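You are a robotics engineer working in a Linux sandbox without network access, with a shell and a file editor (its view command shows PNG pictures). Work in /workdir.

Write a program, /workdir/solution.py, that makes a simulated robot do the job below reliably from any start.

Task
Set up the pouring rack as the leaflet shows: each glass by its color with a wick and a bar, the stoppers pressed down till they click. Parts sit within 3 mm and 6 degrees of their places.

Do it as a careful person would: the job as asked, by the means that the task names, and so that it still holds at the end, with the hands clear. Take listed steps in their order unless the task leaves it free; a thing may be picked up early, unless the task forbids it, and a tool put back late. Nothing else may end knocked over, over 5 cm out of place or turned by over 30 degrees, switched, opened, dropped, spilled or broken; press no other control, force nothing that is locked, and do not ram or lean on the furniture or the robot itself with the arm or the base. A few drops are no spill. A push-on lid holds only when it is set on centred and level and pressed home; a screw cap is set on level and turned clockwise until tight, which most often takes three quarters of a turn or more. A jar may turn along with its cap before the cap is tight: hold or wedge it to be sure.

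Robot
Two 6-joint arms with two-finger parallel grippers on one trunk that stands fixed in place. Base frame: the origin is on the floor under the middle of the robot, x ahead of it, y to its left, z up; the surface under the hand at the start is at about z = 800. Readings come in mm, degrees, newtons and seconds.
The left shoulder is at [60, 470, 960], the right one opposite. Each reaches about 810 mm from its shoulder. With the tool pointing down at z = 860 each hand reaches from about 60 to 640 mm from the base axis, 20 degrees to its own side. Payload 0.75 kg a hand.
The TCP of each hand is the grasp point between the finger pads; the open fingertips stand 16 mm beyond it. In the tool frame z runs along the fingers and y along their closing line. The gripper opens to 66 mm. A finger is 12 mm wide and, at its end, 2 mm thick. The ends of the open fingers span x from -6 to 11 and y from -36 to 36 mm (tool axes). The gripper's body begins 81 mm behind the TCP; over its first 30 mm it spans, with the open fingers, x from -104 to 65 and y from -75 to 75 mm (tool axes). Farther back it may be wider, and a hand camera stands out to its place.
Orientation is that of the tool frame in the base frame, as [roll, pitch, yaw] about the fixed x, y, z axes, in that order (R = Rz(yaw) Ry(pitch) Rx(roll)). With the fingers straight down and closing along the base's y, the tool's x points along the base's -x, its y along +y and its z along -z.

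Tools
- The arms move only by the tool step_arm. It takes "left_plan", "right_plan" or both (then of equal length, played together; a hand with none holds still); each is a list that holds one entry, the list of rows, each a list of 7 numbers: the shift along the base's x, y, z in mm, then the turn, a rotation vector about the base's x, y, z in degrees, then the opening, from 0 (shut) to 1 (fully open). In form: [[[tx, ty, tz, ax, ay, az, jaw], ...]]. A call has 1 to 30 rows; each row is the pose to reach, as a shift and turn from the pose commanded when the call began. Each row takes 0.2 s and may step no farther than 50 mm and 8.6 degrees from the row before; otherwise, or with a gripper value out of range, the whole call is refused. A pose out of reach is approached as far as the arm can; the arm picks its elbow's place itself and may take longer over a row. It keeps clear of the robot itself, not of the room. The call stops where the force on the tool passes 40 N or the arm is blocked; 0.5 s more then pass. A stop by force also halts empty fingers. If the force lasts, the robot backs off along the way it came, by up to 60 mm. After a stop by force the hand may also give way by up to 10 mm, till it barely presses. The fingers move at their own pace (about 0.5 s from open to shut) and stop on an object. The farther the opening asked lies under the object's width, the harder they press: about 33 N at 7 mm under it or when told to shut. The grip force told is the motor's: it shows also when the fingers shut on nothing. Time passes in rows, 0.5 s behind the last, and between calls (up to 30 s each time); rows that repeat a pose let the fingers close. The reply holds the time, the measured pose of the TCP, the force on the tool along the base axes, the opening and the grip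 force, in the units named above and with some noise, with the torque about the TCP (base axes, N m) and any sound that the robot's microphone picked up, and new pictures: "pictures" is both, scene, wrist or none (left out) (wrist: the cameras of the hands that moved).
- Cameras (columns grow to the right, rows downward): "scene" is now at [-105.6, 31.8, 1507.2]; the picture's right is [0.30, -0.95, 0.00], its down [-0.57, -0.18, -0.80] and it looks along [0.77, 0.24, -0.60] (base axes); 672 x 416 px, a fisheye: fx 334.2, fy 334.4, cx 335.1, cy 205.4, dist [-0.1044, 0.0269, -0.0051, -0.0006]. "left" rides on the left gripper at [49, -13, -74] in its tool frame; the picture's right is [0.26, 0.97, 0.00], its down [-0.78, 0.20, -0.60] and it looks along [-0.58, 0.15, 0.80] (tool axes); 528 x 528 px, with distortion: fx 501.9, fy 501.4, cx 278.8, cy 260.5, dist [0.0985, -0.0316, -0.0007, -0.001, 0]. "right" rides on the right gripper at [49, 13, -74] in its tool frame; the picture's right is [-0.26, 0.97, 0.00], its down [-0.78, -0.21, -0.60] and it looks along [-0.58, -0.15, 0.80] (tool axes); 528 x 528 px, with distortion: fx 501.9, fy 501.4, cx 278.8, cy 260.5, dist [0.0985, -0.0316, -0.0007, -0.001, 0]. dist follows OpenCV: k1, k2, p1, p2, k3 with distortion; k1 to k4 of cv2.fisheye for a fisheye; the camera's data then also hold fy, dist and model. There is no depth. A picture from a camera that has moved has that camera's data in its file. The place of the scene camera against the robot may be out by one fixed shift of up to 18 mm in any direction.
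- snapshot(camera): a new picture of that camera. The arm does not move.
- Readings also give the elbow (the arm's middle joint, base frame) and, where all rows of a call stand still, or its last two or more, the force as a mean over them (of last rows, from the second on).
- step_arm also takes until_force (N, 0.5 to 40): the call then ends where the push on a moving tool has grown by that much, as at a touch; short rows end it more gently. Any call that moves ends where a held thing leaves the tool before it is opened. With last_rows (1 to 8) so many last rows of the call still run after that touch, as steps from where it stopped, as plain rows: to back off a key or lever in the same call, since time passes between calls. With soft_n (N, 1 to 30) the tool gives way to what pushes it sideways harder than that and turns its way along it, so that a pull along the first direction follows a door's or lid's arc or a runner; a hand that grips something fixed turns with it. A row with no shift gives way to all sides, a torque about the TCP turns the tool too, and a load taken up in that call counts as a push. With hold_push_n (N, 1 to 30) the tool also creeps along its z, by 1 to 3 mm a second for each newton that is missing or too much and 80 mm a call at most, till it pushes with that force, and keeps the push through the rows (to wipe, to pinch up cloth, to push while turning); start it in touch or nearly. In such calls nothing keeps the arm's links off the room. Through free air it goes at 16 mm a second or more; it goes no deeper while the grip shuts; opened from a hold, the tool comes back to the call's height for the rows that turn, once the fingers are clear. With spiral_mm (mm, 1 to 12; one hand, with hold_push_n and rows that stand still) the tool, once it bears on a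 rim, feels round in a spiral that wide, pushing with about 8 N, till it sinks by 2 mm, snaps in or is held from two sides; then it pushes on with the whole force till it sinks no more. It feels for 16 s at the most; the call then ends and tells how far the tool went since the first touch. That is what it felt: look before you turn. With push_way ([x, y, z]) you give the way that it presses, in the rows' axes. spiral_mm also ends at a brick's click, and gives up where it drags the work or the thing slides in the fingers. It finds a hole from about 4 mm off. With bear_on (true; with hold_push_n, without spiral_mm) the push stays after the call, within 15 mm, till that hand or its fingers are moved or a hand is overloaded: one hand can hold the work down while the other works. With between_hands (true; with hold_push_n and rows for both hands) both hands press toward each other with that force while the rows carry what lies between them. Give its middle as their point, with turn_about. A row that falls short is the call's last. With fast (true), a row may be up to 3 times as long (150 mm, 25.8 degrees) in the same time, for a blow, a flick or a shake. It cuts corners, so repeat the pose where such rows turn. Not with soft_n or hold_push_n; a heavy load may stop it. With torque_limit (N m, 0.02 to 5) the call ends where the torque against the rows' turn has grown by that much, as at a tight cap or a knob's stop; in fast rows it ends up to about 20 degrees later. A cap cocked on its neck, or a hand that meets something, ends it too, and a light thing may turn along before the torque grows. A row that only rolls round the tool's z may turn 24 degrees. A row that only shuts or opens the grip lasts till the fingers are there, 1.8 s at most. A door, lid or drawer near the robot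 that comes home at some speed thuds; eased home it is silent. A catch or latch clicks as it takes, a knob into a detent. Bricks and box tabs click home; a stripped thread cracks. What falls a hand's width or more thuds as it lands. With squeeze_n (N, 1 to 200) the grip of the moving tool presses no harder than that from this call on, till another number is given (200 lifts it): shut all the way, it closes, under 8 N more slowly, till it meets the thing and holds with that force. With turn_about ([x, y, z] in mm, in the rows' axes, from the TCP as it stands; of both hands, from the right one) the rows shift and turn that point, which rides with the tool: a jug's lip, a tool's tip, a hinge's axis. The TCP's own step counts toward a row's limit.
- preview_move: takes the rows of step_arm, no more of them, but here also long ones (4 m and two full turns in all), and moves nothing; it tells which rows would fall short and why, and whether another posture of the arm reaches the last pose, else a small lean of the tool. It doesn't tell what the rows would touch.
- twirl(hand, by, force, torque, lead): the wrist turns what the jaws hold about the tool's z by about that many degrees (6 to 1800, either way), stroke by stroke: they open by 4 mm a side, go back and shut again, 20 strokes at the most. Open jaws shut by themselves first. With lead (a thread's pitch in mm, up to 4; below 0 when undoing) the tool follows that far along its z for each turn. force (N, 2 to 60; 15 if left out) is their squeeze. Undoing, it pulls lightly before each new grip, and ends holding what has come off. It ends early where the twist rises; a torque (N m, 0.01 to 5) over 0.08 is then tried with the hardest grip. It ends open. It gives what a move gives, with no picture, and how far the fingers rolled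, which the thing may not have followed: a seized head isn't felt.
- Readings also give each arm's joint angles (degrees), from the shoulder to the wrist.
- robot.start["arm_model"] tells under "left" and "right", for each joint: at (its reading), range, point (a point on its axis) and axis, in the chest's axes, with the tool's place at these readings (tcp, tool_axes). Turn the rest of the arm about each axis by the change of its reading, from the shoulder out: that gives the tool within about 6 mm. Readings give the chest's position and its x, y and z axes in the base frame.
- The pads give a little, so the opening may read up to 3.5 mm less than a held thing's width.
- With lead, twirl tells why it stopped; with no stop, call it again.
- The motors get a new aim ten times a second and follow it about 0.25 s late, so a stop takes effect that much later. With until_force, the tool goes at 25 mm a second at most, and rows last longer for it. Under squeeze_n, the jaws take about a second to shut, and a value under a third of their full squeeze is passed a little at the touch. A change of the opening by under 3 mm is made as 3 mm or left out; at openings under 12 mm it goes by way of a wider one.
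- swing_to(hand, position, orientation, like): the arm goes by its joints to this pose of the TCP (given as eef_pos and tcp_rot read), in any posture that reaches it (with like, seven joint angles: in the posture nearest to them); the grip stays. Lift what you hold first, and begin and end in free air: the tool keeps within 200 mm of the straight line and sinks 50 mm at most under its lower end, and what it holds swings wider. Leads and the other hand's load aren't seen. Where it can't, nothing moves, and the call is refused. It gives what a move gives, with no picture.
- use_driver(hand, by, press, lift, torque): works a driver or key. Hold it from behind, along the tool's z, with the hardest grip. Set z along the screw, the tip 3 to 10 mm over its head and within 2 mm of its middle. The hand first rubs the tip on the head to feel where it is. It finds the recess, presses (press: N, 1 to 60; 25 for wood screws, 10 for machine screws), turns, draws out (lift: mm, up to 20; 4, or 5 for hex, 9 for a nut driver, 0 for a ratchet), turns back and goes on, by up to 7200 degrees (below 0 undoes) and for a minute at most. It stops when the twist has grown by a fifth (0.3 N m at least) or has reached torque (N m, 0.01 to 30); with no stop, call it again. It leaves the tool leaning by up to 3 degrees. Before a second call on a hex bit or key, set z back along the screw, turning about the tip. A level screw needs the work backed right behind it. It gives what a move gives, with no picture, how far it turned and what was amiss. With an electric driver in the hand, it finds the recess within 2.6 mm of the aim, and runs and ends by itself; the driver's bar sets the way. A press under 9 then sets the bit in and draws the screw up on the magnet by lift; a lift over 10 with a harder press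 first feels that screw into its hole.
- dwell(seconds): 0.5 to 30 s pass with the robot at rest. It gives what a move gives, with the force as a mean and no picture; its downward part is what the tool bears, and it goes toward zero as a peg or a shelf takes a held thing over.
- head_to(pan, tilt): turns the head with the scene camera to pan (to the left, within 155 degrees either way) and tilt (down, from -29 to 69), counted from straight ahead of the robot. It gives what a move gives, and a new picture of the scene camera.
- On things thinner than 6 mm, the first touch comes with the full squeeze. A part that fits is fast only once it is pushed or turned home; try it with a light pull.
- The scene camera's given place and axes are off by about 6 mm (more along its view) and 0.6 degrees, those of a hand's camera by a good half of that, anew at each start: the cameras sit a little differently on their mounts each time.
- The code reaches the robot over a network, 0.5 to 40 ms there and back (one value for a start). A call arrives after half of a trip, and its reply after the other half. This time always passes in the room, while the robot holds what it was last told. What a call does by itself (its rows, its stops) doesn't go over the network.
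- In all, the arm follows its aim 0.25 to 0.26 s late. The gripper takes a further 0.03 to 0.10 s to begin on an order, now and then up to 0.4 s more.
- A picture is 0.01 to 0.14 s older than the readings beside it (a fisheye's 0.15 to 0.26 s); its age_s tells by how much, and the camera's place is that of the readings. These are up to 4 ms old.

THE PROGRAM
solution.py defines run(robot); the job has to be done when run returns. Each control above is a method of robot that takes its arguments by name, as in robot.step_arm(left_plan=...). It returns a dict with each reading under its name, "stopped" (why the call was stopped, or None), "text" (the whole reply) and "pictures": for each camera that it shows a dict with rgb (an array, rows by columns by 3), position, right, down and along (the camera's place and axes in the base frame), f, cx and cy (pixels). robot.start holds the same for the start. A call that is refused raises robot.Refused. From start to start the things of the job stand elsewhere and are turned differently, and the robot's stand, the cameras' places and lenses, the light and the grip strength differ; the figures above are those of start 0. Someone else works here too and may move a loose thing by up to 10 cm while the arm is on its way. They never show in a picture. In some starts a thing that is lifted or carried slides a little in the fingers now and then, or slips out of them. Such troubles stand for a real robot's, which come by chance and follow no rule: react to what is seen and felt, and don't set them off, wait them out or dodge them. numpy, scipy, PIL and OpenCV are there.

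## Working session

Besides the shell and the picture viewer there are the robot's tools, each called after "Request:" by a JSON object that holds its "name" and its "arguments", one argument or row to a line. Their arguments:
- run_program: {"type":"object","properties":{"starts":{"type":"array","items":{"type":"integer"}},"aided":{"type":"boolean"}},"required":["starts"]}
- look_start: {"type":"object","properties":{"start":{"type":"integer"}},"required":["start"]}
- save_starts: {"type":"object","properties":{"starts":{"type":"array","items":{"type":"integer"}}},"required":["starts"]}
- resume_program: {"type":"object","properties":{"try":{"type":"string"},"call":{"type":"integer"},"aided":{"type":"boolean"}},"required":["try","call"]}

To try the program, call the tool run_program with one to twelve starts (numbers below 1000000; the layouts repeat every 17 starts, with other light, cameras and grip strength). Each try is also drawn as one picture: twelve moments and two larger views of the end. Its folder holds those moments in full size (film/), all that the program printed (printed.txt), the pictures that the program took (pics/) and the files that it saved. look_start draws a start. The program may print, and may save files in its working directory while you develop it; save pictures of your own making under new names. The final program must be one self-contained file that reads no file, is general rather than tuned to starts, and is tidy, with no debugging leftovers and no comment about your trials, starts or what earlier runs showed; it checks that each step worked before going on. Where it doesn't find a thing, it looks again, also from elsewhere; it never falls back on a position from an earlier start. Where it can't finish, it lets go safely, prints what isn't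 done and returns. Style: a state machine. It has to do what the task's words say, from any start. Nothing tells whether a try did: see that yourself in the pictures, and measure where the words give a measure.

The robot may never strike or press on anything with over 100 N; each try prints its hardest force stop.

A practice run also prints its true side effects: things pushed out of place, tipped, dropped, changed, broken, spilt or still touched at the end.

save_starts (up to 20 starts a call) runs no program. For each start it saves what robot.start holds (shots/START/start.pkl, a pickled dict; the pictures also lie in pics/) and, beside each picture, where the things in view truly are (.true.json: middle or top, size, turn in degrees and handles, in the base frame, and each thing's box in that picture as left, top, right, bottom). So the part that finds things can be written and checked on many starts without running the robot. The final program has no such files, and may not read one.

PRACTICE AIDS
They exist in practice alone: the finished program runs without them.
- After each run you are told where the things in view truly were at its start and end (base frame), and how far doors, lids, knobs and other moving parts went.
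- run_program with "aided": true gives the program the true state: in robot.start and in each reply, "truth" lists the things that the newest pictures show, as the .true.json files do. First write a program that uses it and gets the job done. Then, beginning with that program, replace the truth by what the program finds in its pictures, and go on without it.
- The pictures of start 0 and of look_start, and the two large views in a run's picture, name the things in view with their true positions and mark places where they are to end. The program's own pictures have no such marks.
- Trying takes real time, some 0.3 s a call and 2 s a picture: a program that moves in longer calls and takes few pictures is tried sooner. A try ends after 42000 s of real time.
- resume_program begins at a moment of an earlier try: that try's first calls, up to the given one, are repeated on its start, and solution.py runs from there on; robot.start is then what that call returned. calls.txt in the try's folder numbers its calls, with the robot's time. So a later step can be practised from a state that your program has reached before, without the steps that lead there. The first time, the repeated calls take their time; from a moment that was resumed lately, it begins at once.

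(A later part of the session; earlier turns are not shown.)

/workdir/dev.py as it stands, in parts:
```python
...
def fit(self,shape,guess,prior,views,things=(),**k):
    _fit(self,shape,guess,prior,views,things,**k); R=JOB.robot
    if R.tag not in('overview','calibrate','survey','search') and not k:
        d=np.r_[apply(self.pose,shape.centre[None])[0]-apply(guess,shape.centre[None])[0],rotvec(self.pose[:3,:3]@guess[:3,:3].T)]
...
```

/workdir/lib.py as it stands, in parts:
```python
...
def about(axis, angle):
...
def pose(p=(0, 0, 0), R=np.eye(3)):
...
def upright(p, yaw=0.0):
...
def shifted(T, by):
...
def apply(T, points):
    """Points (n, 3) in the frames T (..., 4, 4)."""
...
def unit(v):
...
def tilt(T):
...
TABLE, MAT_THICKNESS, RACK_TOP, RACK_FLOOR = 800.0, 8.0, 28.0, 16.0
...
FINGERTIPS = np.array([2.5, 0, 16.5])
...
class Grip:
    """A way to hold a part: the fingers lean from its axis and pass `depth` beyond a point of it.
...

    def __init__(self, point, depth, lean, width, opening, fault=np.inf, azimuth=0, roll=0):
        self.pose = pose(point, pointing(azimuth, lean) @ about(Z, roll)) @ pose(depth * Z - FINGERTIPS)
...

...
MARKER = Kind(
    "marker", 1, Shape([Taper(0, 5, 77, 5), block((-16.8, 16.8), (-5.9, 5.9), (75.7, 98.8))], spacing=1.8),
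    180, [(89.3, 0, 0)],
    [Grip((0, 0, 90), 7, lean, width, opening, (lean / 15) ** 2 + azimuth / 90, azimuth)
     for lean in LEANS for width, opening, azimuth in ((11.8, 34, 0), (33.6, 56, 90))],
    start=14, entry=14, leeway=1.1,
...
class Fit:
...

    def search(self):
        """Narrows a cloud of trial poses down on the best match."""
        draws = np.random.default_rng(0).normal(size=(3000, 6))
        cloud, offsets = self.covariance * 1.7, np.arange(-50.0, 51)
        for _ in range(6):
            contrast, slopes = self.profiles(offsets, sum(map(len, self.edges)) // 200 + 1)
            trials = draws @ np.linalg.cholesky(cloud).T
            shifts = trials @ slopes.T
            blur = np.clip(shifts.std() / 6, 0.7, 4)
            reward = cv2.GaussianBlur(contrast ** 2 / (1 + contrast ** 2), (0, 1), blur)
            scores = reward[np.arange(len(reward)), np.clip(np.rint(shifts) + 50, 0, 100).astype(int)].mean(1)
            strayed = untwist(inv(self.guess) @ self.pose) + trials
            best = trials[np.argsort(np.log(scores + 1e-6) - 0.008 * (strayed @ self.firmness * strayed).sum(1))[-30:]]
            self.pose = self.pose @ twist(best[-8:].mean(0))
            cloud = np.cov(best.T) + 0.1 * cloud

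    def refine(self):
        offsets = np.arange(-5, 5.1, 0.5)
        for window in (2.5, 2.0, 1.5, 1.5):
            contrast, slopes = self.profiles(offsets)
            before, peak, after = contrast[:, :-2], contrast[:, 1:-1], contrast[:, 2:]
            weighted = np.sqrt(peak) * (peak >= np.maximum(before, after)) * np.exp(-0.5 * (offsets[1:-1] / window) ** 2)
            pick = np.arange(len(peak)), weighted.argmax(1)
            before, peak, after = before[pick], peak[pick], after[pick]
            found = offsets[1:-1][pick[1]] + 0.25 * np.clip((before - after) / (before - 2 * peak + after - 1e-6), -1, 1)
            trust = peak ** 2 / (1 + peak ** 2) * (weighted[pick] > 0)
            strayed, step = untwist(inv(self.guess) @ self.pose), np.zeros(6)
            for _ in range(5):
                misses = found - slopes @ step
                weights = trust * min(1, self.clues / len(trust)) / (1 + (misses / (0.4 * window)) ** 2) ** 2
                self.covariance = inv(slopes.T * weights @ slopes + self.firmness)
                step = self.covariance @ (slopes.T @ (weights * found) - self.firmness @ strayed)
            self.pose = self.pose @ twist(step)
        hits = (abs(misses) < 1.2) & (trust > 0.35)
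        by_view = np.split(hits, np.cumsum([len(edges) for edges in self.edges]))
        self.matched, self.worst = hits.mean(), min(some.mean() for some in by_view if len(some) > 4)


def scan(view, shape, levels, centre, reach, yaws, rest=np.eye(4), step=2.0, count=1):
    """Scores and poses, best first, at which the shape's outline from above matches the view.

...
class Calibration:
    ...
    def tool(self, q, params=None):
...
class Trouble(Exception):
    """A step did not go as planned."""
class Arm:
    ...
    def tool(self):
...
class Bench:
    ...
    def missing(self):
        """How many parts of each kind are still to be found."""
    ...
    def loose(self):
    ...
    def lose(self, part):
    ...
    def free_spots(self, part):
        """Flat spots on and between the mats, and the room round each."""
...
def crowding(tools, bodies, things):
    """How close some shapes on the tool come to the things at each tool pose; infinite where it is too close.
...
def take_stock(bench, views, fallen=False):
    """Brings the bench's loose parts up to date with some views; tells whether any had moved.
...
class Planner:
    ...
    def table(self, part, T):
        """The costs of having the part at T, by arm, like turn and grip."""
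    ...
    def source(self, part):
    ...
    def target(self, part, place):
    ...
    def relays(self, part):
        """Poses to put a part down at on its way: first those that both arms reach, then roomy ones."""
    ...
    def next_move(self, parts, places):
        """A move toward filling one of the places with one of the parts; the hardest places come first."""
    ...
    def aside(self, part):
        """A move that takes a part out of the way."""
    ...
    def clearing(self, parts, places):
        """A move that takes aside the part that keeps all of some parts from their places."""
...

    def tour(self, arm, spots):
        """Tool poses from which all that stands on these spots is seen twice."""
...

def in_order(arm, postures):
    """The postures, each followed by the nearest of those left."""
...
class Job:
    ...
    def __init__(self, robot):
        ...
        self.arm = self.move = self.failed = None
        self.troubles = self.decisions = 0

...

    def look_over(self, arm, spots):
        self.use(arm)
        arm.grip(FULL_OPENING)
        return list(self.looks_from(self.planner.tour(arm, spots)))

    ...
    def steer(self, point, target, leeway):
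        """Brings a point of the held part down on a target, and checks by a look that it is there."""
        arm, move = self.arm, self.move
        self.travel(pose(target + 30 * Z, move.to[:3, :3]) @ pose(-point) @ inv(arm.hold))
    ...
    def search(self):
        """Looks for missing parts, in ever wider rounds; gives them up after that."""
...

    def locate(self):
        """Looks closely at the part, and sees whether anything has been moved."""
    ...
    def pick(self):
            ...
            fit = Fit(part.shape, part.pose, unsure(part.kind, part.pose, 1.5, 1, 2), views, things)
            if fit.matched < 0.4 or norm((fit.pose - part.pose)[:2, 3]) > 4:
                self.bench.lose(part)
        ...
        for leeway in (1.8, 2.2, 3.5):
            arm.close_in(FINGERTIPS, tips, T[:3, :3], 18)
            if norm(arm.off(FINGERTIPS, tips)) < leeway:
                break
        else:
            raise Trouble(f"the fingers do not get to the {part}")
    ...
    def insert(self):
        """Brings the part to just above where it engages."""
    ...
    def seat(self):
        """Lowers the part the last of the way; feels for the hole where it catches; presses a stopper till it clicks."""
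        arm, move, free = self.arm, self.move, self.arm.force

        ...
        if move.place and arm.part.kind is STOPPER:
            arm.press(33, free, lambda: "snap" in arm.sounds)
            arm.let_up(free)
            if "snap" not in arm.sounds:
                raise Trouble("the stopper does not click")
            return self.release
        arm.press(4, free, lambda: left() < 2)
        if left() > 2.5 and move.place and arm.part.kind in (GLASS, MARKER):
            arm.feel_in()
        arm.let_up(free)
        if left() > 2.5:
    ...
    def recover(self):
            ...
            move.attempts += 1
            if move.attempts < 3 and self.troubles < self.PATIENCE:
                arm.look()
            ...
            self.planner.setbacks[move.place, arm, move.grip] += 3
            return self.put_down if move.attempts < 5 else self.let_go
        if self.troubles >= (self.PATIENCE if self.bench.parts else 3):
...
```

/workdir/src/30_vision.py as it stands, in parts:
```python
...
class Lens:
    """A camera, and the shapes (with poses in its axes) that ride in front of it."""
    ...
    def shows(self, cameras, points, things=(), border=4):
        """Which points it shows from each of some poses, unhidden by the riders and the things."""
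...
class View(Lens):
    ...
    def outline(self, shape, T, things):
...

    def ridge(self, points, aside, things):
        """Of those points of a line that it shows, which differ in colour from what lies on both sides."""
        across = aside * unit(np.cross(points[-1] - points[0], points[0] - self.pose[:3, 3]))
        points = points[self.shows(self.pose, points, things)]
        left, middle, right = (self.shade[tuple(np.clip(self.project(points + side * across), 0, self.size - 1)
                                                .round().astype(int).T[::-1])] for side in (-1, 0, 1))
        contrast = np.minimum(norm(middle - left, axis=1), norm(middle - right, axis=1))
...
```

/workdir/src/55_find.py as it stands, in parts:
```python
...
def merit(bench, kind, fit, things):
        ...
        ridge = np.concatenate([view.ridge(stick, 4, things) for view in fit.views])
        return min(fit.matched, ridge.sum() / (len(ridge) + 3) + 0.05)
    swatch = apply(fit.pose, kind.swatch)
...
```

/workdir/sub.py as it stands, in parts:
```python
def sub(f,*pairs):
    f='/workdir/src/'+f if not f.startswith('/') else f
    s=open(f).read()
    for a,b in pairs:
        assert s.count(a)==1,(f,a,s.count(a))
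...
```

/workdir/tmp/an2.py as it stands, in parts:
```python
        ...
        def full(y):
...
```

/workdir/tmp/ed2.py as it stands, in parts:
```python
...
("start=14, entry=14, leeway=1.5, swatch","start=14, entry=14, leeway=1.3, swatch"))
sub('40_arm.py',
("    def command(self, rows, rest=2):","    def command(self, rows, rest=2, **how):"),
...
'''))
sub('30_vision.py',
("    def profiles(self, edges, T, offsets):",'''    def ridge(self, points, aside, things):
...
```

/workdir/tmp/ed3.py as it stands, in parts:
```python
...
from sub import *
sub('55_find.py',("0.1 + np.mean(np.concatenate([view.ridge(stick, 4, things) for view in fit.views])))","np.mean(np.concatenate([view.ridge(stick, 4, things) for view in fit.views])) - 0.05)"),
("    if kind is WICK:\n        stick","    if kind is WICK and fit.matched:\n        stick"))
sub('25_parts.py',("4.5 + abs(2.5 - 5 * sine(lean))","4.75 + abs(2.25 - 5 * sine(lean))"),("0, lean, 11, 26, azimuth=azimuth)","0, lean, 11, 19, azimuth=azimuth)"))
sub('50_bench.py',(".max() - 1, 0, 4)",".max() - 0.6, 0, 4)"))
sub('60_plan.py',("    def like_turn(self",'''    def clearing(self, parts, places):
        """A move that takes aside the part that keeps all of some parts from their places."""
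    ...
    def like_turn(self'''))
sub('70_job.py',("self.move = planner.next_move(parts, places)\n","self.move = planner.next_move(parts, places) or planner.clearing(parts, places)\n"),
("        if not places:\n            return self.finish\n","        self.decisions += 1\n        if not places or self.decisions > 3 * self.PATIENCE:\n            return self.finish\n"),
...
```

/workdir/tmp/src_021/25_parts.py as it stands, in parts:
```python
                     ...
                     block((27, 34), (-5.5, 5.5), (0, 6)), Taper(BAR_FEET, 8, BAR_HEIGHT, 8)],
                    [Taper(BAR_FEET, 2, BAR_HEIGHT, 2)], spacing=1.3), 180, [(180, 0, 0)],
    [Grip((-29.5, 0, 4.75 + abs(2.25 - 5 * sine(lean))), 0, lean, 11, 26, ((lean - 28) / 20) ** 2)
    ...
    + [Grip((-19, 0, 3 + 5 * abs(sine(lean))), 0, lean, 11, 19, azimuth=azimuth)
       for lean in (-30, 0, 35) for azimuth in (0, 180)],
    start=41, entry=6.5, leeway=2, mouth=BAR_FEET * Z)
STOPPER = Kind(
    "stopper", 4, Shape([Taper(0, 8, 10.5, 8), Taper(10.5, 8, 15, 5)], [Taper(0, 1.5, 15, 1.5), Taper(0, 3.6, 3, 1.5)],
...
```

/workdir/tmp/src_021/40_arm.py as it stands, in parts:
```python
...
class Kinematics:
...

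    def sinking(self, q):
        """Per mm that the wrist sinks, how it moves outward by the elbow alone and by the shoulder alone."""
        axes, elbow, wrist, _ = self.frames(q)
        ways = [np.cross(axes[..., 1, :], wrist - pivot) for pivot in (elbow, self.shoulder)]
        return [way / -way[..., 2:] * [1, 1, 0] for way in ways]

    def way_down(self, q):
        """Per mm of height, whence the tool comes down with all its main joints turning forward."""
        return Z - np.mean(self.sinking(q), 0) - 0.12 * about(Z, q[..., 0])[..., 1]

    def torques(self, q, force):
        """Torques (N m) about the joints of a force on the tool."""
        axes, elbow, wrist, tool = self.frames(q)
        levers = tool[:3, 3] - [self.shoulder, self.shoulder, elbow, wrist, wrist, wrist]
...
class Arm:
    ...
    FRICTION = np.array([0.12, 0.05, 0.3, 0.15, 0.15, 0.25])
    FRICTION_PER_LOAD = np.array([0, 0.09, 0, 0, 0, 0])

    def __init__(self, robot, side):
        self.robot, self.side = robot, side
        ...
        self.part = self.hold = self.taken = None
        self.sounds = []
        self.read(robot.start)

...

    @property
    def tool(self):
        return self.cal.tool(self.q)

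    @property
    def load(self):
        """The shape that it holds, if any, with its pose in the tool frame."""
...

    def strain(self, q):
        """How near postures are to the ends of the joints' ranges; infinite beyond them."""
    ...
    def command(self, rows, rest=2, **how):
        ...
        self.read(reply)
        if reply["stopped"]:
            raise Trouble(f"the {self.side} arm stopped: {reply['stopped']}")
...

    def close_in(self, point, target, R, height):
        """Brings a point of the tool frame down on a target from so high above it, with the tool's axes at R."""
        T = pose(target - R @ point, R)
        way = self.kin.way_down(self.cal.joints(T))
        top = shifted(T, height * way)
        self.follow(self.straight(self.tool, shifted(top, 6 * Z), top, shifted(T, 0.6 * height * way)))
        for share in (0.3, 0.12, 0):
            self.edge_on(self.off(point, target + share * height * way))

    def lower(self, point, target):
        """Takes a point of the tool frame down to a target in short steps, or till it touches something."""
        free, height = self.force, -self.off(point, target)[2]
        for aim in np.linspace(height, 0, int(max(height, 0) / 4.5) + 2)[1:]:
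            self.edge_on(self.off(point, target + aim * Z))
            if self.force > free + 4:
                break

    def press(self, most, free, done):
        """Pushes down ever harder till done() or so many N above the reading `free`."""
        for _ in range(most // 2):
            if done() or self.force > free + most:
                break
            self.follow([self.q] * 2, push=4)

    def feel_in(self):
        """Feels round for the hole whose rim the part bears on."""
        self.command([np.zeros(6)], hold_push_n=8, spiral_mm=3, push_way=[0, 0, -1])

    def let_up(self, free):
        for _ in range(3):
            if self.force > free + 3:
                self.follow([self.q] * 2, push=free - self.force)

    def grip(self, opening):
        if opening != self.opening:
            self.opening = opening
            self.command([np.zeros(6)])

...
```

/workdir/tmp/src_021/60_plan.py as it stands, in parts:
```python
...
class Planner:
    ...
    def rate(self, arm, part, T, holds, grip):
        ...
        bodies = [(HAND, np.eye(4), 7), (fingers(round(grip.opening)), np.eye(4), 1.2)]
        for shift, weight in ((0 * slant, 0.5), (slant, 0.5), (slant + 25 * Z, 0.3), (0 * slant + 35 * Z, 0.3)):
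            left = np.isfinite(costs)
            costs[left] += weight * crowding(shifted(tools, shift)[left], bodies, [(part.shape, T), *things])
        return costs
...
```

View /workdir/tmp/a.png

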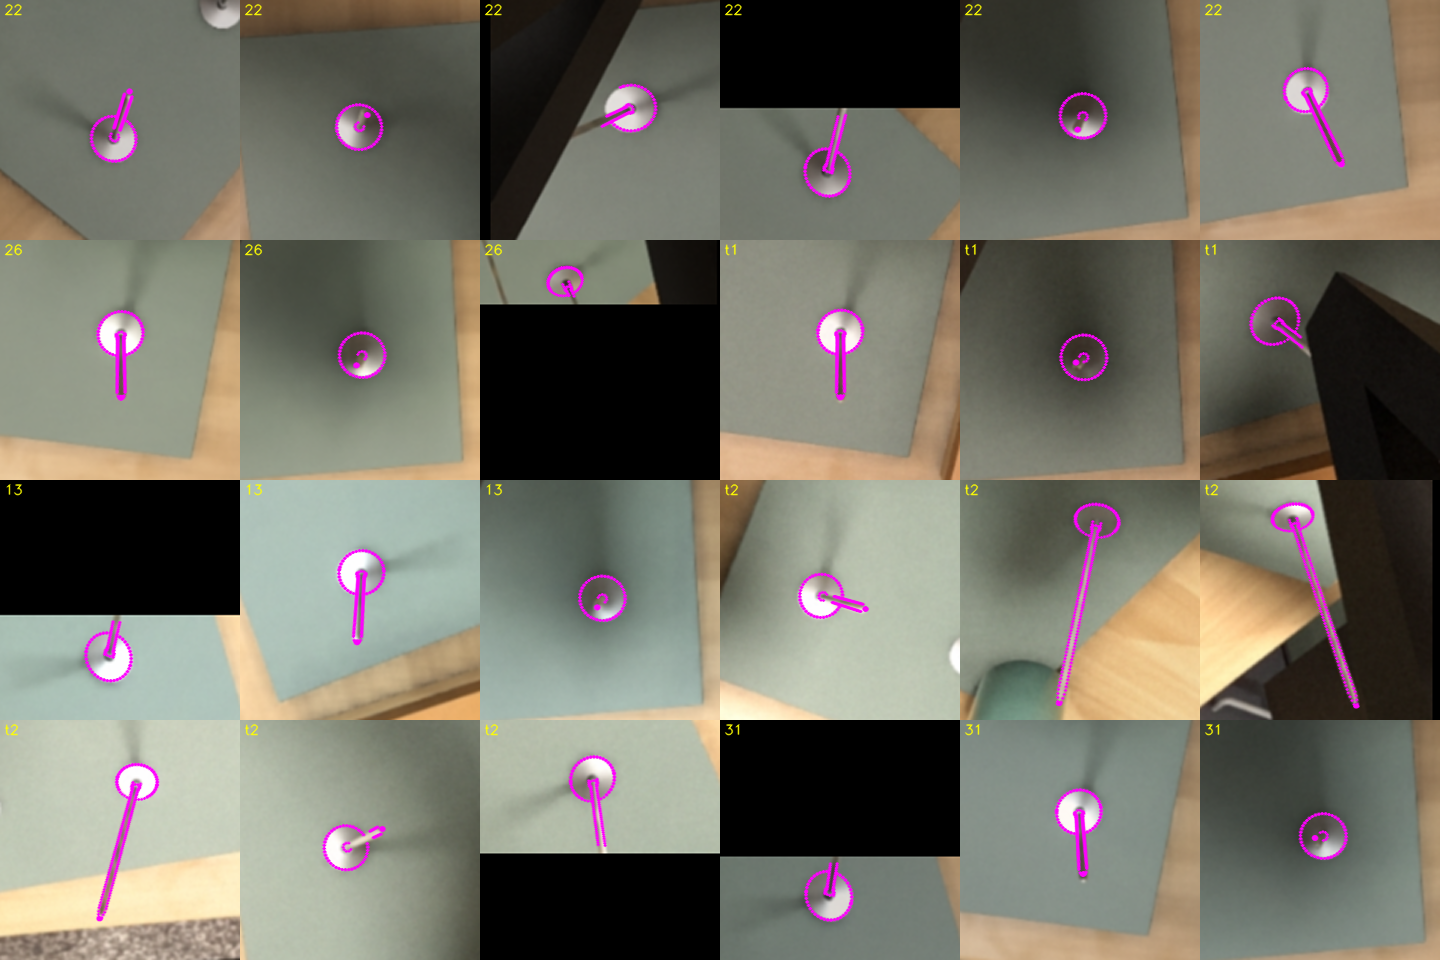

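```bash
cd /workdir && export OMP_NUM_THREADS=1 OPENBLAS_NUM_THREADS=1; python3 - <<'E'
from sub import *
between('30_vision.py','    def ridge(','        left, middle, right','''    def ridge(self, points, aside, things):
        """Of those points of a line that it shows from the side, which differ in colour from what lies around."""
        across = np.cross(unit(points[-1] - points[0]), unit(points[0] - self.pose[:3, 3]))
        points = points[self.shows(self.pose, points, things) & (norm(across) > 0.18)]
        across = aside * unit(across)
''')
sub('55_find.py',("return min(fit.matched, ridge.sum() / (len(ridge) + 3) + 0.05)","return fit.matched - max(0.6 - ridge.sum() / (len(ridge) + 3), 0)"))

# ---- arm
between('40_arm.py','    def sinking(','    def torques(','''    def sinking(self, q):
        """Per mm that the wrist sinks, how it moves outward by the elbow alone and by the shoulder alone."""
        axes, elbow, wrist, _ = self.frames(q)
        ways = [unit(np.cross(axes[..., 1, :], wrist - pivot)) for pivot in (elbow, self.shoulder)]
        return [way / np.maximum(-way[..., 2:], 0.3) * [1, 1, 0] for way in ways]

    def way_down(self, q):
        """Per mm of height, whence the tool comes down with all its main joints turning forward."""
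        by_elbow, by_shoulder = self.sinking(q)
        share = np.minimum(0.5, 0.4 / norm(by_elbow - by_shoulder, axis=-1, keepdims=True))
        return Z - share * by_elbow - (1 - share) * by_shoulder - 0.12 * about(Z, q[..., 0])[..., 1]

''')
sub('40_arm.py',('''        if reply["stopped"]:''','''        if reply["stopped"] and "spiral_mm" not in how:'''),
("        self.sounds = []\n","        self.sounds, self.unopposed = [], 0.0\n"),
('''    def strain(self, q):''','''    @property
    def push(self):
        """How much harder it bears down than on its last way down through free air."""
        return self.force - self.unopposed

    def strain(self, q):'''))
between('40_arm.py','    def close_in(','    def grip(','''    def close_in(self, point, target, R, height):
        """Brings a point of the tool frame down on a target from so high above it, with the tool's axes at R.

        It stops short where it touches something.
        """
        T = pose(target - R @ point, R)
        way = self.kin.way_down(self.cal.joints(T))
        top = shifted(T, height * way)
        self.follow(self.straight(self.tool, shifted(top, 6 * Z), top, shifted(T, 0.6 * height * way)))
        self.unopposed = self.force
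        for share in (0.3, 0.12, 0):
            if self.push < self.TOUCH:
                self.edge_on(self.off(point, target + share * height * way))

    def lower(self, point, target):
        """Takes a point of the tool frame down to a target in short steps, or till it touches something."""
        height = -self.off(point, target)[2]
        for aim in np.linspace(height, 0, int(max(height, 0) / 4.5) + 2)[1:]:
            if self.push < self.TOUCH:
                self.edge_on(self.off(point, target + aim * Z))

    def press(self, most, done):
        """Pushes down ever harder till done() or with so many N."""
        for _ in range(most // 2):
            if not done() and self.push < most:
                self.follow([self.q] * 2, push=4)

    def feel_in(self, width):
        """Feels round for the hole whose rim the part bears on."""
        self.command([np.zeros(6)], hold_push_n=8, spiral_mm=width, push_way=[0, 0, -1])

    def let_up(self):
        for _ in range(3):
            if self.push > 3:
                self.follow([self.q] * 2, push=-self.push)

''')
sub('40_arm.py',("    FRICTION_PER_LOAD = np.array([0, 0.09, 0, 0, 0, 0])\n","    FRICTION_PER_LOAD = np.array([0, 0.09, 0, 0, 0, 0])\n    TOUCH = 4.5\n"))
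sub('60_plan.py',("        for shift, weight in ((0 * slant, 0.5), (slant, 0.5), (slant + 25 * Z, 0.3), (0 * slant + 35 * Z, 0.3)):\n            left = np.isfinite(costs)\n            costs[left] += weight * crowding(shifted(tools, shift)[left], bodies, [(part.shape, T), *things])",
"""        for share, height in ((0, 0), (1, 0), (0.3, 0), (0.6, 0), (1, 25), (0, 35)):
            left = np.isfinite(costs)
            passed = shifted(tools, share * slant + height * Z)[left]
            costs[left] += 0.28 * crowding(passed, bodies, [(part.shape, T), *things])"""))
E
python3 build.py rec.py dev.py; python3 - <<'E'
import sys; sys.path.insert(0,'/workdir/tmp')
from st import *
L=load('021_start24'); J=job_at(L,940); arm=J.arms[1]
# free force statistics within close_in
d=[]
for run in '19 20 22 24 25 26 27 28 29 31 32 33'.split():
    L=load('021_start'+run); F=[]
    for i,(n,kw,r,t) in enumerate(L):
        if t=='pick' and n=='snapshot' and i+5<len(L) and all(L[i+k][0]=='step_arm' for k in range(1,5)) and L[i+4][3]=='pick':
            f=[L[i+k][2].get(L[i+k][2]['side']+'_mean force',[0,0,np.nan])[2] for k in range(1,5)]; F.append(f)
    F=np.array(F); print(run,np.nanmin(F[:,0]),np.nanmax(F[:,0]),np.sort((F[:,1:]-F[:,:1]).max(1))[-3:])
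# marker tip visibility
for az,w in((0,11),(90,33)):
  for depth,z in((7,90),(12,85)):
    out=[]
    for lean in (-30,-15,-8,0,8,12,24,35):
        g=Grip((0,0,z),depth,lean,w,34,0,az); arm.width=w; cam=g.pose@arm.cal.mount()
        e=MARKER.shape.outline(cam[:3,3]); e=e[e[:,2]<1]; sh=Lens(arm.picture,arm.riders).shows(cam,e[:,:3]) if len(e) else []
        out.append((lean,int(np.sum(sh))))
    print(az,z-depth,out)
E
```

```text
19 1.04 2.06 [0.58 0.88 0.93]
20 1.26 2.22 [0.58 0.78 0.92]
22 1.12 2.09 [0.52 0.62 0.71]
24 1.26 2.06 [0.46 0.55 0.69]
25 1.32 2.09 [0.41 0.41 0.44]
26 1.4 2.4 [0.44 0.46 0.68]
27 1.41 2.11 [0.57 0.65 0.75]
28 0.37 2.14 [0.43 0.49 1.55]
29 -0.17 6.38 [0.71 0.83 0.91]
31 1.32 2.25 [0.42 0.49 0.65]
32 1.33 2.09 [0.43 0.65 0.78]
33 1.11 4.77 [0.47 0.97  nan]
0 83 [(-30, 0), (-15, 0), (-8, 4), (0, 11), (8, 6), (12, 5), (24, 0), (35, 0)]
0 73 [(-30, 0), (-15, 0), (-8, 7), (0, 11), (8, 7), (12, 6), (24, 0), (35, 0)]
90 83 [(-30, 0), (-15, 0), (-8, 4), (0, 11), (8, 11), (12, 9), (24, 0), (35, 7)]
90 73 [(-30, 0), (-15, 0), (-8, 8), (0, 11), (8, 11), (12, 9), (24, 0), (35, 5)]
```

```bash
cd /workdir && export OMP_NUM_THREADS=1 OPENBLAS_NUM_THREADS=1; python3 - <<'E'
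from sub import *
sub('40_arm.py',("    TOUCH = 4.5\n","    TOUCH = 3.5\n"),("self.sounds, self.unopposed = [], 0.0","self.sounds, self.unopposed = [], 2.0"),
("        self.unopposed = self.force\n","        self.unopposed = min(self.force, self.unopposed + 1.5)\n"))
sub('25_parts.py',('''    [Grip((0, 0, 90), 7, lean, width, opening, (lean / 15) ** 2 + azimuth / 90, azimuth)
     for lean in LEANS for width, opening, azimuth in ((11.8, 34, 0), (33.6, 56, 90))],''',
'''    [Grip((0, 0, 86), 12, lean, 11.8, 34, (lean / 12) ** 2) for lean in (-30, -8, 0, 8, 20, 35, 52)]
    + [Grip((0, 0, 86), 12, lean, 33.6, 56, 0.3 + (lean / 18) ** 2, 90) for lean in (-30, -8, 0, 12, 24, 35)]
    + [Grip((0, 0, 84), 1.5, lean, 33.6, 50, 9, 90) for lean in (-52, 42, 52, 90)],'''),
("    180, [(89.3, 0, 0)],","    180, [(89.3, 0, 0)],"),
("def __init__(self, point, depth, lean, width, opening, fault=np.inf, azimuth=0, roll=0):","def __init__(self, point, depth, lean, width, opening, fault=np.inf, azimuth=0, roll=0):"))
between('60_plan.py','    def tour(','def in_order(','''    def tour(self, arm, spots, distance):
        """Tool poses from which all that stands on these spots is seen three times."""
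        aims = spots[np.linspace(0, len(spots) - 1, 14).astype(int)]
        outlooks = [self.outlooks(arm, aim, (distance, distance + 50), (0, 18, 35)) for aim in aims]
        tools, q, costs = map(np.concatenate, zip(*outlooks))
        cameras, points = tools @ arm.cal.mount(), np.vstack([spots, spots + 90 * Z])
        shown = Lens(arm.picture, arm.riders).shows(cameras, points, border=25)
        shown &= norm(points - cameras[:, None, :3, 3], axis=-1) < distance + 100
        shown = shown.reshape(len(q), 2, -1)
        shown = np.c_[shown[:, 0], shown.all(1)]
        wanted, chosen = np.full(len(points), 3), []
        while len(q) and len(chosen) < 14:
            gains = shown @ np.maximum(wanted, 0) ** 2 / (1 + 0.15 * costs)
            best = gains.argmax()
            if gains[best] < 0.06 * len(points):
                break
            chosen.append(q[best])
            wanted -= shown[best]
            shown[norm(cameras[:, :3, 3] - cameras[best, :3, 3], axis=1) < 50] = False
        return [arm.cal.tool(posture) for posture in in_order(arm, chosen)]


''')
sub('70_job.py',("    def look_over(self, arm, spots):","    def look_over(self, arm, spots, distance=300):"),("self.planner.tour(arm, spots)","self.planner.tour(arm, spots, distance)"),
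("        self.troubles = self.decisions = 0","        self.troubles = self.decisions = self.dead_ends = 0"))
between('70_job.py','    def search(','    def locate(','''    def search(self):
        """Looks for missing parts where they were last seen and all over, then again from nearer; or gives them up."""
        bench = self.bench
        areas = [(mat[:3, 3], 280) for mat in bench.mats] + [(bench.rack[:3, 3], 220)]
        kinds = [part.centre for part in bench.lost or bench.parts if part.kind in bench.missing()]
        areas.sort(key=lambda area: norm(area[0] - (kinds[-1] if kinds else bench.mats[1][:3, 3])))
        areas = [(part.centre, 120) for part in bench.lost] + areas
        for distance, (centre, radius) in itertools.product((280, 200), areas):
            grid = np.mgrid[-1:1:11j, -1:1:11j, 0:1].reshape(3, -1).T
            spots = np.r_[centre[:2], TABLE + 4] + radius * grid[norm(grid, axis=1) < 1.1]
            arm = min(self.arms, key=lambda arm: norm(centre - arm.kin.shoulder))
            take_stock(bench, self.look_over(arm, spots, distance), fallen=distance < 280)
            if not bench.missing():
                break
        bench.written_off += bench.missing()
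        return self.choose

    def choose(self):
        """Decides on the next move, in the leaflet's order. What lies amiss on the rack comes first."""
        bench, planner, self.move = self.bench, self.planner, None
        if bench.missing():
            return self.search
        bench.lost.clear()
        places = next(filter(None, ([place for place in step if not place.part] for step in self.steps)), None)
        self.decisions += 1
        if not places or self.decisions > 3 * self.PATIENCE:
            return self.finish
        parts = [part for part in bench.loose() if part.kind is places[0].kind]
        for part in sorted(filter(bench.on_rack, bench.loose()), key=lambda part: -part.centre[2]):
            self.move = self.move or (part in parts and planner.next_move([part], places)) or planner.aside(part)
        if parts and not self.move:
            self.move = planner.next_move(parts, places) or planner.clearing(parts, places)
        if self.move:
            return self.locate
        self.dead_ends += 1
        for part in parts:
            bench.lose(part)
        return self.search if parts and self.dead_ends < 3 else self.finish

''')
sub('70_job.py',("            if fit.matched < 0.4 or norm(","            if fit.matched < 0.3 or norm("),
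('''            arm.close_in(FINGERTIPS, tips, T[:3, :3], 18)
''','''            arm.close_in(FINGERTIPS, tips, T[:3, :3], 18)
            if arm.push > arm.TOUCH:
                raise Trouble(f"the fingers touch something on their way to the {part}")
'''),
("arm, move, free = self.arm, self.move, self.arm.force","arm, move = self.arm, self.move"),
("arm.press(33, free, lambda","arm.press(33, lambda"),("            arm.let_up(free)\n            if","            arm.let_up()\n            if"),
("arm.press(4, free, lambda","arm.press(4, lambda"),("            arm.feel_in()\n        arm.let_up(free)","            arm.feel_in(3 + move.attempts)\n        arm.let_up()"),
("            if move.attempts < 3 and","            if move.attempts < 4 and"),("self.put_down if move.attempts < 5","self.put_down if move.attempts < 6"))
sub('/workdir/dev.py',("'search','pick'","'search','pick'")) if 0 else None
E
python3 build.py rec.py dev.py; python3 - <<'E'
import sys; sys.path.insert(0,'/workdir/tmp')
from st import *
import lib
for run in ('33','22'):
    L=load('021_start'+run); i=max(i for i,x in enumerate(L) if x[3]=='survey'); J=job_at(L,i); J.bench.parts=[]
    for k,arm in enumerate(J.arms):
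        arm.width=66; spots=apply(J.bench.mats[k], np.mgrid[-160:161:40, -220:221:40, 4:5].reshape(3, -1).T); t=time.time()
        T=np.array(J.planner.tour(arm,spots,300)); lens=Lens(arm.picture,arm.riders)
        n=sum((lens.shows(T@arm.cal.mount(),spots+h*Z,border=10)*1 for h in(0,45,90)))>=3
        print(run,len(T),np.bincount(n.sum(0)),round(time.time()-t,1), [len(J.planner.tour(arm,np.r_[J.bench.mats[k][:2,3],804]+120*g[norm(g,axis=1)<1.1],d)) for d in(280,200) for g in [np.mgrid[-1:1:11j, -1:1:11j, 0:1].reshape(3, -1).T]])
for run in ('22','24','25','29'):
    L=load('021_start'+run); i=[i for i,x in enumerate(L) if x[3]=='locate' and any(f[0]=='marker' for f in x[2].get('fits',[])) and sum(x[2].get('bench',{}).get('placed',[0]))==16][0]; J=job_at(L,i)
    p=J.bench.loose()[0]; s=J.planner.source(p).min(1); t=J.planner.target(p,J.steps[-1][0]); print(run,(s+t)[1].round(1))
L=load('021_start25'); J=job_at(L,len(L)-1); p=J.bench.loose()[0]; m=J.planner.next_move([p],J.steps[-1]); print(tilt(p.pose),m and (m.place,MARKER.grips.index(m.grip)))
E
```

```text
33 13 [ 0  0 15 52 32  9] 0.2 [7, 10]
33 13 [ 0  0 10 41 39 16  2] 0.3 [6, 10]
22 13 [ 0  0 18 37 33 14  6] 0.2 [6, 11]
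22 14 [ 0  0 14 39 37 14  3  1] 0.2 [6, 10]
22 [7.  inf inf inf 3.6 9.1 inf 4.1 inf inf inf 4.  5.3 inf inf inf inf]
24 [ 6.8  0.8  0.4  0.8  3.1  9.  21.4  3.7  0.9  0.7  1.1  2.4  4.7  inf 10.3 11.7  inf]
25 [ 6.8  0.9  0.9  0.9  3.2  9.   inf  3.6  1.   1.2  1.1  2.4  4.5  inf 10.  11.4  inf]
29 [ 7.6  1.7  inf  1.4  3.2  9.1  inf  3.6  1.9  inf  1.4  2.5  4.5 12.5 10.  11.2  inf]
95.99143178331978 None
```

```bash
cd /workdir && export OMP_NUM_THREADS=1 OPENBLAS_NUM_THREADS=1; python3 - <<'E'
import sys; sys.path.insert(0,'/workdir/tmp')
from st import *
np.set_printoptions(precision=1)
L=load('021_start25'); J=job_at(L,len(L)-1); p=J.bench.loose()[0]; print(p.pose, J.bench.mats[1][:3,3]); print(J.planner.source(p).min(1)[1]); print(J.planner.target(p,J.steps[-1][0])[1])
print([x for n,kw,r,t in L[-30:] for x in r.get('truth',[]) if 'marker' in x['name']][-1])
for T in list(J.planner.relays(p))[:10]: print(T[:3,3],round(tilt(T)),J.planner.table(p,T).min(1)[1][-4:])
g=MARKER.grips[-2]; print(apply(g.pose,FINGERTIPS[None]),g.pose[:3,:3])
E
```

```text
[[   0.5    0.2    0.8  421.6]
 [   0.8    0.1   -0.5 -299.6]
 [  -0.2    1.    -0.1  819.7]
 [   0.     0.     0.     1. ]] [ 374.4 -315.5  799.9]
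[inf inf inf inf inf inf inf inf inf inf inf inf inf inf inf inf inf]
[ 6.6  0.7  0.7  0.7  3.   8.8  inf  3.4  0.8  1.   1.   2.2  4.3  inf  9.6 10.9  inf]
{'name': 'scent marker', 'centre': [456.0, -332.0, 815.0], 'size': [34.0, 12.0, 99.0], 'yaw': 60.0, 'tilt': 96, 'foot_top_z': [800.0, 829.0]}
[300. 140. 808.] 0 [1.2 0.5 0.9 inf]
[300. 140. 808.] 0 [inf inf inf inf]
[300. 140. 808.] 0 [inf inf inf inf]
[300. 140. 808.] 0 [0.4 0.4 0.4 inf]
[300.  189.4 813. ] 89 [inf inf inf inf]
[265.1 174.9 813. ] 89 [inf inf inf inf]
[250.6 140.  813. ] 89 [inf inf inf inf]
[265.1 105.1 813. ] 89 [inf inf inf inf]
[300.   90.6 813. ] 89 [inf inf inf inf]
[334.9 105.1 813. ] 89 [inf inf inf inf]
[[ 0.   1.2 83.1]] [[ 0.   1.   0. ]
 [ 0.6 -0.   0.8]
 [ 0.8  0.  -0.6]]
```

```bash
cd /workdir && export OMP_NUM_THREADS=1 OPENBLAS_NUM_THREADS=1; python3 - <<'E'
from sub import *
sub('25_parts.py',("    + [Grip((0, 0, 84), 1.5, lean, 33.6, 50, 9, 90) for lean in (-52, 42, 52, 90)],","    + [Grip((0, 0, 84), depth, lean, 33.6, 48, 8 - depth, 90) for lean in (-52, 42, 52, 90) for depth in (1, -2)],"),
("spacing=1.3), 180, [(180, 0, 0)],","spacing=1.3), 180, [(0, 90, 0), (180, 0, 0), (90, 0, 0)],"),
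("""       for lean in (-30, 0, 35) for azimuth in (0, 180)],""","""       for lean in (-30, 0, 35) for azimuth in (0, 180)]
    + [Grip((-28, 0, 6), 0, lean, 11, 22) for lean in (125, 140)]
    + [Grip((-29.5, 0, 6), 0, 90, 12, 22, azimuth=side * 45, roll=roll) for side in (-1, 1) for roll in (-90, 90)],"""))
E
python3 build.py rec.py dev.py; cat > tmp/p2.py <<'E'
"""plans for fallen parts on the right mat"""
from st import *
np.set_printoptions(precision=1)
L=load('021_start25')
for kind,step,call in ((MARKER,4,len(L)-1),(BAR,2,None),(WICK,1,None),(GLASS,0,None)):
    if sys.argv[1:] and kind.name not in sys.argv: continue
    n={BAR:8,WICK:4,GLASS:0,MARKER:16}[kind]
    i=[i for i,x in enumerate(L) if 'bench' in x[2] and x[3] not in('overview','calibrate') and sum(x[2]['bench']['placed'])==n][0]
    for r,rest in enumerate(kind.rests[1:]):
        out=[]
        for yaw in range(0,360,60):
            J=job_at(L,i); b=J.bench; p=[p for p in b.loose() if p.kind is kind][0]
            spots,room=b.free_spots(p); k=np.argmax(np.minimum(room,60)-(norm(spots-p.centre,axis=1))/10); p.pose=upright(spots[k],yaw)@rest; s=''
            places=[pl for pl in J.steps[step] if p.seat in(None,pl.seat)][:1]
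            for hop in range(4):
                m=J.planner.next_move([p],places)
                if not m: s+='X'; break
                s+=f'{m.arm.side[0]}{kind.grips.index(m.grip)}'+('' if m.place else f'>t{tilt(m.to):.0f} ')
                if m.place: break
                p.pose=m.to
            out.append(s)
        print(kind.name,r+1,out,flush=True)
E
time python3 tmp/p2.py
```

```text
marker 1 ['r18>t0 r2', 'r20>t89 r14>t0 r2', 'r20>t89 r14>t0 r2', 'r18>t0 r2', 'r14>t0 r2', 'r16>t0 r2']
bar 1 ['r5', 'r4', 'r3', 'r3', 'r4', 'r12>t90 r3']
bar 2 ['r13>t90 l3', 'r13>t90 l3', 'r13>t90 l3', 'r13>t90 l3', 'r13>t90 l3', 'r13>t90 l3']
bar 3 ['r15>t90 r3', 'r16>t90 r3', 'r16>t90 r3', 'r16>t90 r3', 'r15>t90 r3', 'r15>t90 r3']
wick 1 ['l10>t0 r3', 'l10>t0 r3', 'l10>t0 r3', 'l12>t95 l10>t0 r3', 'l12>t95 l10>t0 r3', 'l9>t95 l10>t0 r3']
glass 1 ['l10>t89 l6', 'l10>t89 l6', 'l10>t89 l6', 'l10>t89 l6', 'l10>t89 l6', 'l10>t89 l6']
real	8m55.436s
user	8m51.270s
sys	0m1.348s
```

Request:
{"name": "run_program", "arguments": {
  "starts": [22,25,26,28,29,33,34,35,38,40,41,47],
  "aided": true
}}

```text
start 22: the simulator could not run this start; take another

start 25: the program ran to its end; ended at 1470 s after 845 calls; force stops 0; side effects: none; picture: runs/022_start25/film.png
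truly, at the start (base frame, mm): pouring rack middle [393.0, -27.0, 814.0], turned -88.0 degrees; pink votive glass middle [430.0, 122.0, 841.0], turned -93.0 degrees; votive wick middle [323.0, 381.0, 857.0], turned -94.0 degrees; wick bar middle [430.0, -183.0, 814.0], turned -52.0 degrees; teal votive glass middle [412.0, 431.0, 838.0], turned -149.0 degrees; votive wick middle [318.0, 303.0, 857.0], turned -94.0 degrees; wick bar middle [408.0, -255.0, 814.0], turned 3.0 degrees; yellow votive glass middle [386.0, 230.0, 841.0], turned -93.0 degrees; votive wick middle [313.0, 226.0, 857.0], turned -94.0 degrees; wick bar middle [411.0, -315.0, 814.0], turned 3.0 degrees; purple votive glass middle [413.0, 297.0, 841.0], turned -94.0 degrees; votive wick middle [308.0, 148.0, 857.0], turned -94.0 degrees; wick bar middle [414.0, -375.0, 814.0], turned 3.0 degrees; scent marker middle [460.0, -420.0, 857.0], turned 55.0 degrees; wick stopper middle [341.0, -178.0, 815.0], turned -90.0 degrees; wick stopper middle [335.0, -326.0, 815.0], turned -43.0 degrees
truly, at the end (base frame, mm): pouring rack middle [393.0, -27.0, 814.0], turned -88.0 degrees; pink votive glass middle [439.0, 23.0, 849.0], turned -92.0 degrees; wick bar middle [344.0, 20.0, 882.0], turned -88.0 degrees; teal votive glass middle [443.0, -74.0, 849.0], turned 41.0 degrees; votive wick middle [349.0, -76.0, 871.0], turned 85.0 degrees; wick bar middle [439.0, 23.0, 882.0], turned 92.0 degrees; yellow votive glass middle [344.0, 19.0, 849.0], turned -166.0 degrees; votive wick middle [444.0, -73.0, 871.0], turned 58.0 degrees; wick bar middle [444.0, -73.0, 882.0], turned 93.0 degrees; purple votive glass middle [348.0, -77.0, 849.0], turned -106.0 degrees; votive wick middle [344.0, 20.0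, 871.0], turned -167.0 degrees; wick bar middle [348.0, -76.0, 882.0], turned 93.0 degrees; scent marker middle [394.0, -27.0, 865.0], turned 92.0 degrees; bar board middle [366.0, -322.0, 810.0], turned -87.0 degrees; glass board middle [365.0, 261.0, 804.0], turned -94.0 degrees
The rack is set up.
calls 846 cpu 142

start 26: the simulator could not run this start; take another

start 28: the program did not end by itself; ended at 11327 s after 5068 calls; force stops 0; side effects: pour sign on the floor; picture: runs/022_start28/film.png
truly, at the start (base frame, mm): pouring rack middle [401.0, -38.0, 814.0], turned -93.0 degrees; pink votive glass middle [479.0, 115.0, 841.0], turned 13.0 degrees; votive wick middle [367.0, 358.0, 857.0], turned -86.0 degrees; wick bar middle [484.0, -201.0, 814.0], turned -1.0 degrees; teal votive glass middle [433.0, 393.0, 841.0], turned -17.0 degrees; votive wick middle [372.0, 281.0, 857.0], turned -86.0 degrees; wick bar middle [458.0, -279.0, 814.0], turned -8.0 degrees; yellow votive glass middle [473.0, 210.0, 841.0], turned -86.0 degrees; votive wick middle [378.0, 203.0, 857.0], turned -86.0 degrees; wick bar middle [482.0, -321.0, 814.0], turned -1.0 degrees; purple votive glass middle [461.0, 281.0, 841.0], turned -76.0 degrees; votive wick middle [384.0, 125.0, 857.0], turned -86.0 degrees; wick bar middle [480.0, -381.0, 814.0], turned -1.0 degrees; scent marker middle [321.0, -271.0, 849.0], turned 126.0 degrees; wick stopper middle [345.0, -222.0, 815.0], turned 70.0 degrees; wick stopper middle [320.0, -317.0, 807.0], turned -169.0 degrees
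truly, at the end (base frame, mm): pouring rack middle [401.0, -38.0, 814.0], turned -93.0 degrees; pink votive glass middle [452.0, 7.0, 849.0], turned 56.0 degrees; wick bar middle [452.0, 8.0, 882.0], turned 88.0 degrees; teal votive glass middle [447.0, -88.0, 849.0], turned 131.0 degrees; wick bar middle [356.0, 14.0, 882.0], turned -93.0 degrees; yellow votive glass middle [356.0, 13.0, 849.0], turned 15.0 degrees; wick bar middle [447.0, -87.0, 882.0], turned 87.0 degrees; purple votive glass middle [352.0, -84.0, 849.0], turned 87.0 degrees; wick bar middle [352.0, -83.0, 882.0], turned 88.0 degrees; scent marker middle [314.0, 44.0, 6.0], turned 53.0 degrees; bar board middle [436.0, -325.0, 810.0], turned -91.0 degrees; glass board middle [425.0, 246.0, 804.0], turned -86.0 degrees
pick: the fingers touch something on their way to the stopper
pick: the fingers do not get to the marker
pick: the fingers do not get to the marker
pick: the fingers do not get to the marker
pick: the fingers do not get to the marker
pick: the fingers shut to 0.0 mm on the marker
pick: the fingers shut to 0.0 mm on the marker
pick: the fingers shut to 0.0 mm on the marker
pick: the fingers shut to 0.0 mm on the marker
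pick: the fingers shut to 0.0 mm on the marker
pick: the fingers shut to 0.0 mm on the marker
pick: the fingers shut to 0.0 mm on the marker
pick: the fingers shut to 0.0 mm on the marker
pick: the fingers shut to 0.0 mm on the marker
pick: the fingers shut to 0.0 mm on the marker
pick: the fingers shut to 0.0 mm on the marker
Not done: marker

start 29: the simulator could not run this start; take another

start 33: the simulator could not run this start; take another

start 34: the simulator could not run this start; take another

start 35: the simulator could not run this start; take another

start 38: the simulator could not run this start; take another

start 40: the simulator could not run this start; take another

start 41: the simulator could not run this start; take another

start 47: the program ran to its end; ended at 3185 s after 1664 calls; force stops 0; side effects: pour stopper2 is still touched; picture: runs/022_start47/film.png
truly, at the start (base frame, mm): pouring rack middle [357.0, -19.0, 814.0], turned -92.0 degrees; pink votive glass middle [447.0, 127.0, 841.0], turned -15.0 degrees; votive wick middle [311.0, 373.0, 857.0], turned -89.0 degrees; wick bar middle [457.0, -177.0, 814.0], turned -3.0 degrees; teal votive glass middle [437.0, 435.0, 837.0], turned 97.0 degrees; votive wick middle [312.0, 295.0, 857.0], turned -89.0 degrees; wick bar middle [447.0, -239.0, 814.0], turned 158.0 degrees; yellow votive glass middle [409.0, 219.0, 841.0], turned -89.0 degrees; votive wick middle [314.0, 217.0, 857.0], turned -89.0 degrees; wick bar middle [427.0, -312.0, 814.0], turned -1.0 degrees; purple votive glass middle [398.0, 349.0, 841.0], turned 139.0 degrees; votive wick middle [316.0, 139.0, 857.0], turned -89.0 degrees; wick bar middle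 [428.0, -394.0, 814.0], turned 156.0 degrees; scent marker middle [384.0, -490.0, 849.0], turned 79.0 degrees; wick stopper middle [314.0, -172.0, 815.0], turned 103.0 degrees; wick stopper middle [290.0, -329.0, 815.0], turned 65.0 degrees
truly, at the end (base frame, mm): pouring rack middle [357.0, -19.0, 814.0], turned -92.0 degrees; pink votive glass middle [406.0, 27.0, 849.0], turned -33.0 degrees; wick bar middle [308.0, 36.0, 882.0], turned 22.0 degrees; teal votive glass middle [403.0, -69.0, 849.0], turned -92.0 degrees; wick bar middle [399.0, -70.0, 882.0], turned 81.0 degrees; yellow votive glass middle [311.0, 30.0, 849.0], turned 32.0 degrees; wick bar middle [486.0, -271.0, 816.0], turned -35.0 degrees; purple votive glass middle [314.0, -48.0, 855.0], turned -61.0 degrees; votive wick middle [309.0, 34.0, 872.0], turned -159.0 degrees; wick bar middle [406.0, 29.0, 882.0], turned -91.0 degrees; scent marker middle [384.0, -490.0, 849.0], turned 79.0 degrees; wick stopper middle [266.0, 51.0, 956.0], turned 159.0 degrees; glass board middle [363.0, 257.0, 804.0], turned -89.0 degrees; self-inking stamp middle [550.0, 120.0, 835.0], turned -90.0 degrees; open ink pad middle [555.0, 10.0, 807.0], turned -90.0 degrees; bar board middle [379.0, -322.0, 810.0], turned -91.0 degrees
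verify: the stopper of the purple seat is off by 3.9 mm and 1.1 degrees
seat: the stopper does not click
carry: the wick of the yellow seat is not seen
carry: the wick of the yellow seat is not seen
carry: the wick of the yellow seat is not seen
carry: the wick of the yellow seat is not seen
carry: the wick of the yellow seat is not seen
carry: the wick of the yellow seat is not seen
carry: the wick of the yellow seat is not seen
carry: the wick of the yellow seat is not seen
carry: the wick of the yellow seat is not seen
carry: the purple glass is not seen in the rack
carry: the purple glass is not seen in the rack
carry: the purple glass is not seen in the rack
carry: the purple glass is not seen in the rack
seat: the stopper does not click
carry: the wick of the yellow seat is not seen
carry: the wick of the yellow seat is not seen
carry: the wick of the yellow seat is not seen
seat: the stopper stops 25 mm above its place
seat: the stopper stops 22 mm above its place
carry: the purple glass is not seen in the rack
carry: the purple glass is not seen in the rack
carry: the purple glass is not seen in the rack
carry: the purple glass is not seen in the rack
carry: the purple glass is not seen in the rack
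carry: the purple glass is not seen in the rack
carry: the purple glass is not seen in the rack
carry: the purple glass is not seen in the rack
carry: the purple glass is not seen in the rack
carry: the wick of the yellow seat is not seen
carry: the wick of the yellow seat is not seen
carry: the purple glass is not seen in the rack
carry: the purple glass is not seen in the rack
carry: the wick of the yellow seat is not seen
Not done: stopper of the purple seat, stopper of the yellow seat, marker
calls 1665 cpu 521
```

```bash
cd /workdir
ls runs | grep 022; for r in runs/022_*; do echo $r $(ls $r | tr '\n' ' '); done; df -h /workdir /tmp | cat; du -sh runs; free -m
```

```text
022_start22
022_start25
022_start26
022_start28
022_start29
022_start33
022_start34
022_start35
022_start38
022_start40
022_start41
022_start47
runs/022_start22 pics printed.txt solution.py
runs/022_start25 calls.txt film film.png log.pkl pics printed.txt solution.py trace.txt
runs/022_start26 pics printed.txt solution.py
runs/022_start28 calls.txt film film.png log.pkl pics printed.txt solution.py
runs/022_start29 pics printed.txt solution.py
runs/022_start33 pics printed.txt solution.py
runs/022_start34 pics printed.txt solution.py
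runs/022_start35 pics printed.txt solution.py
runs/022_start38 pics printed.txt solution.py
runs/022_start40 pics printed.txt solution.py
runs/022_start41 pics printed.txt solution.py
runs/022_start47 calls.txt film film.png log.pkl pics printed.txt solution.py trace.txt
Filesystem      Size  Used Avail Use% Mounted on
/dev/vda        252G   11G   71G  14% /
/dev/vda        252G   11G   71G  14% /
9.3G	runs
               total        used        free      shared  buff/cache   available
Mem:            3984         284        3785          13          77        3700
Swap:              0           0           0
```

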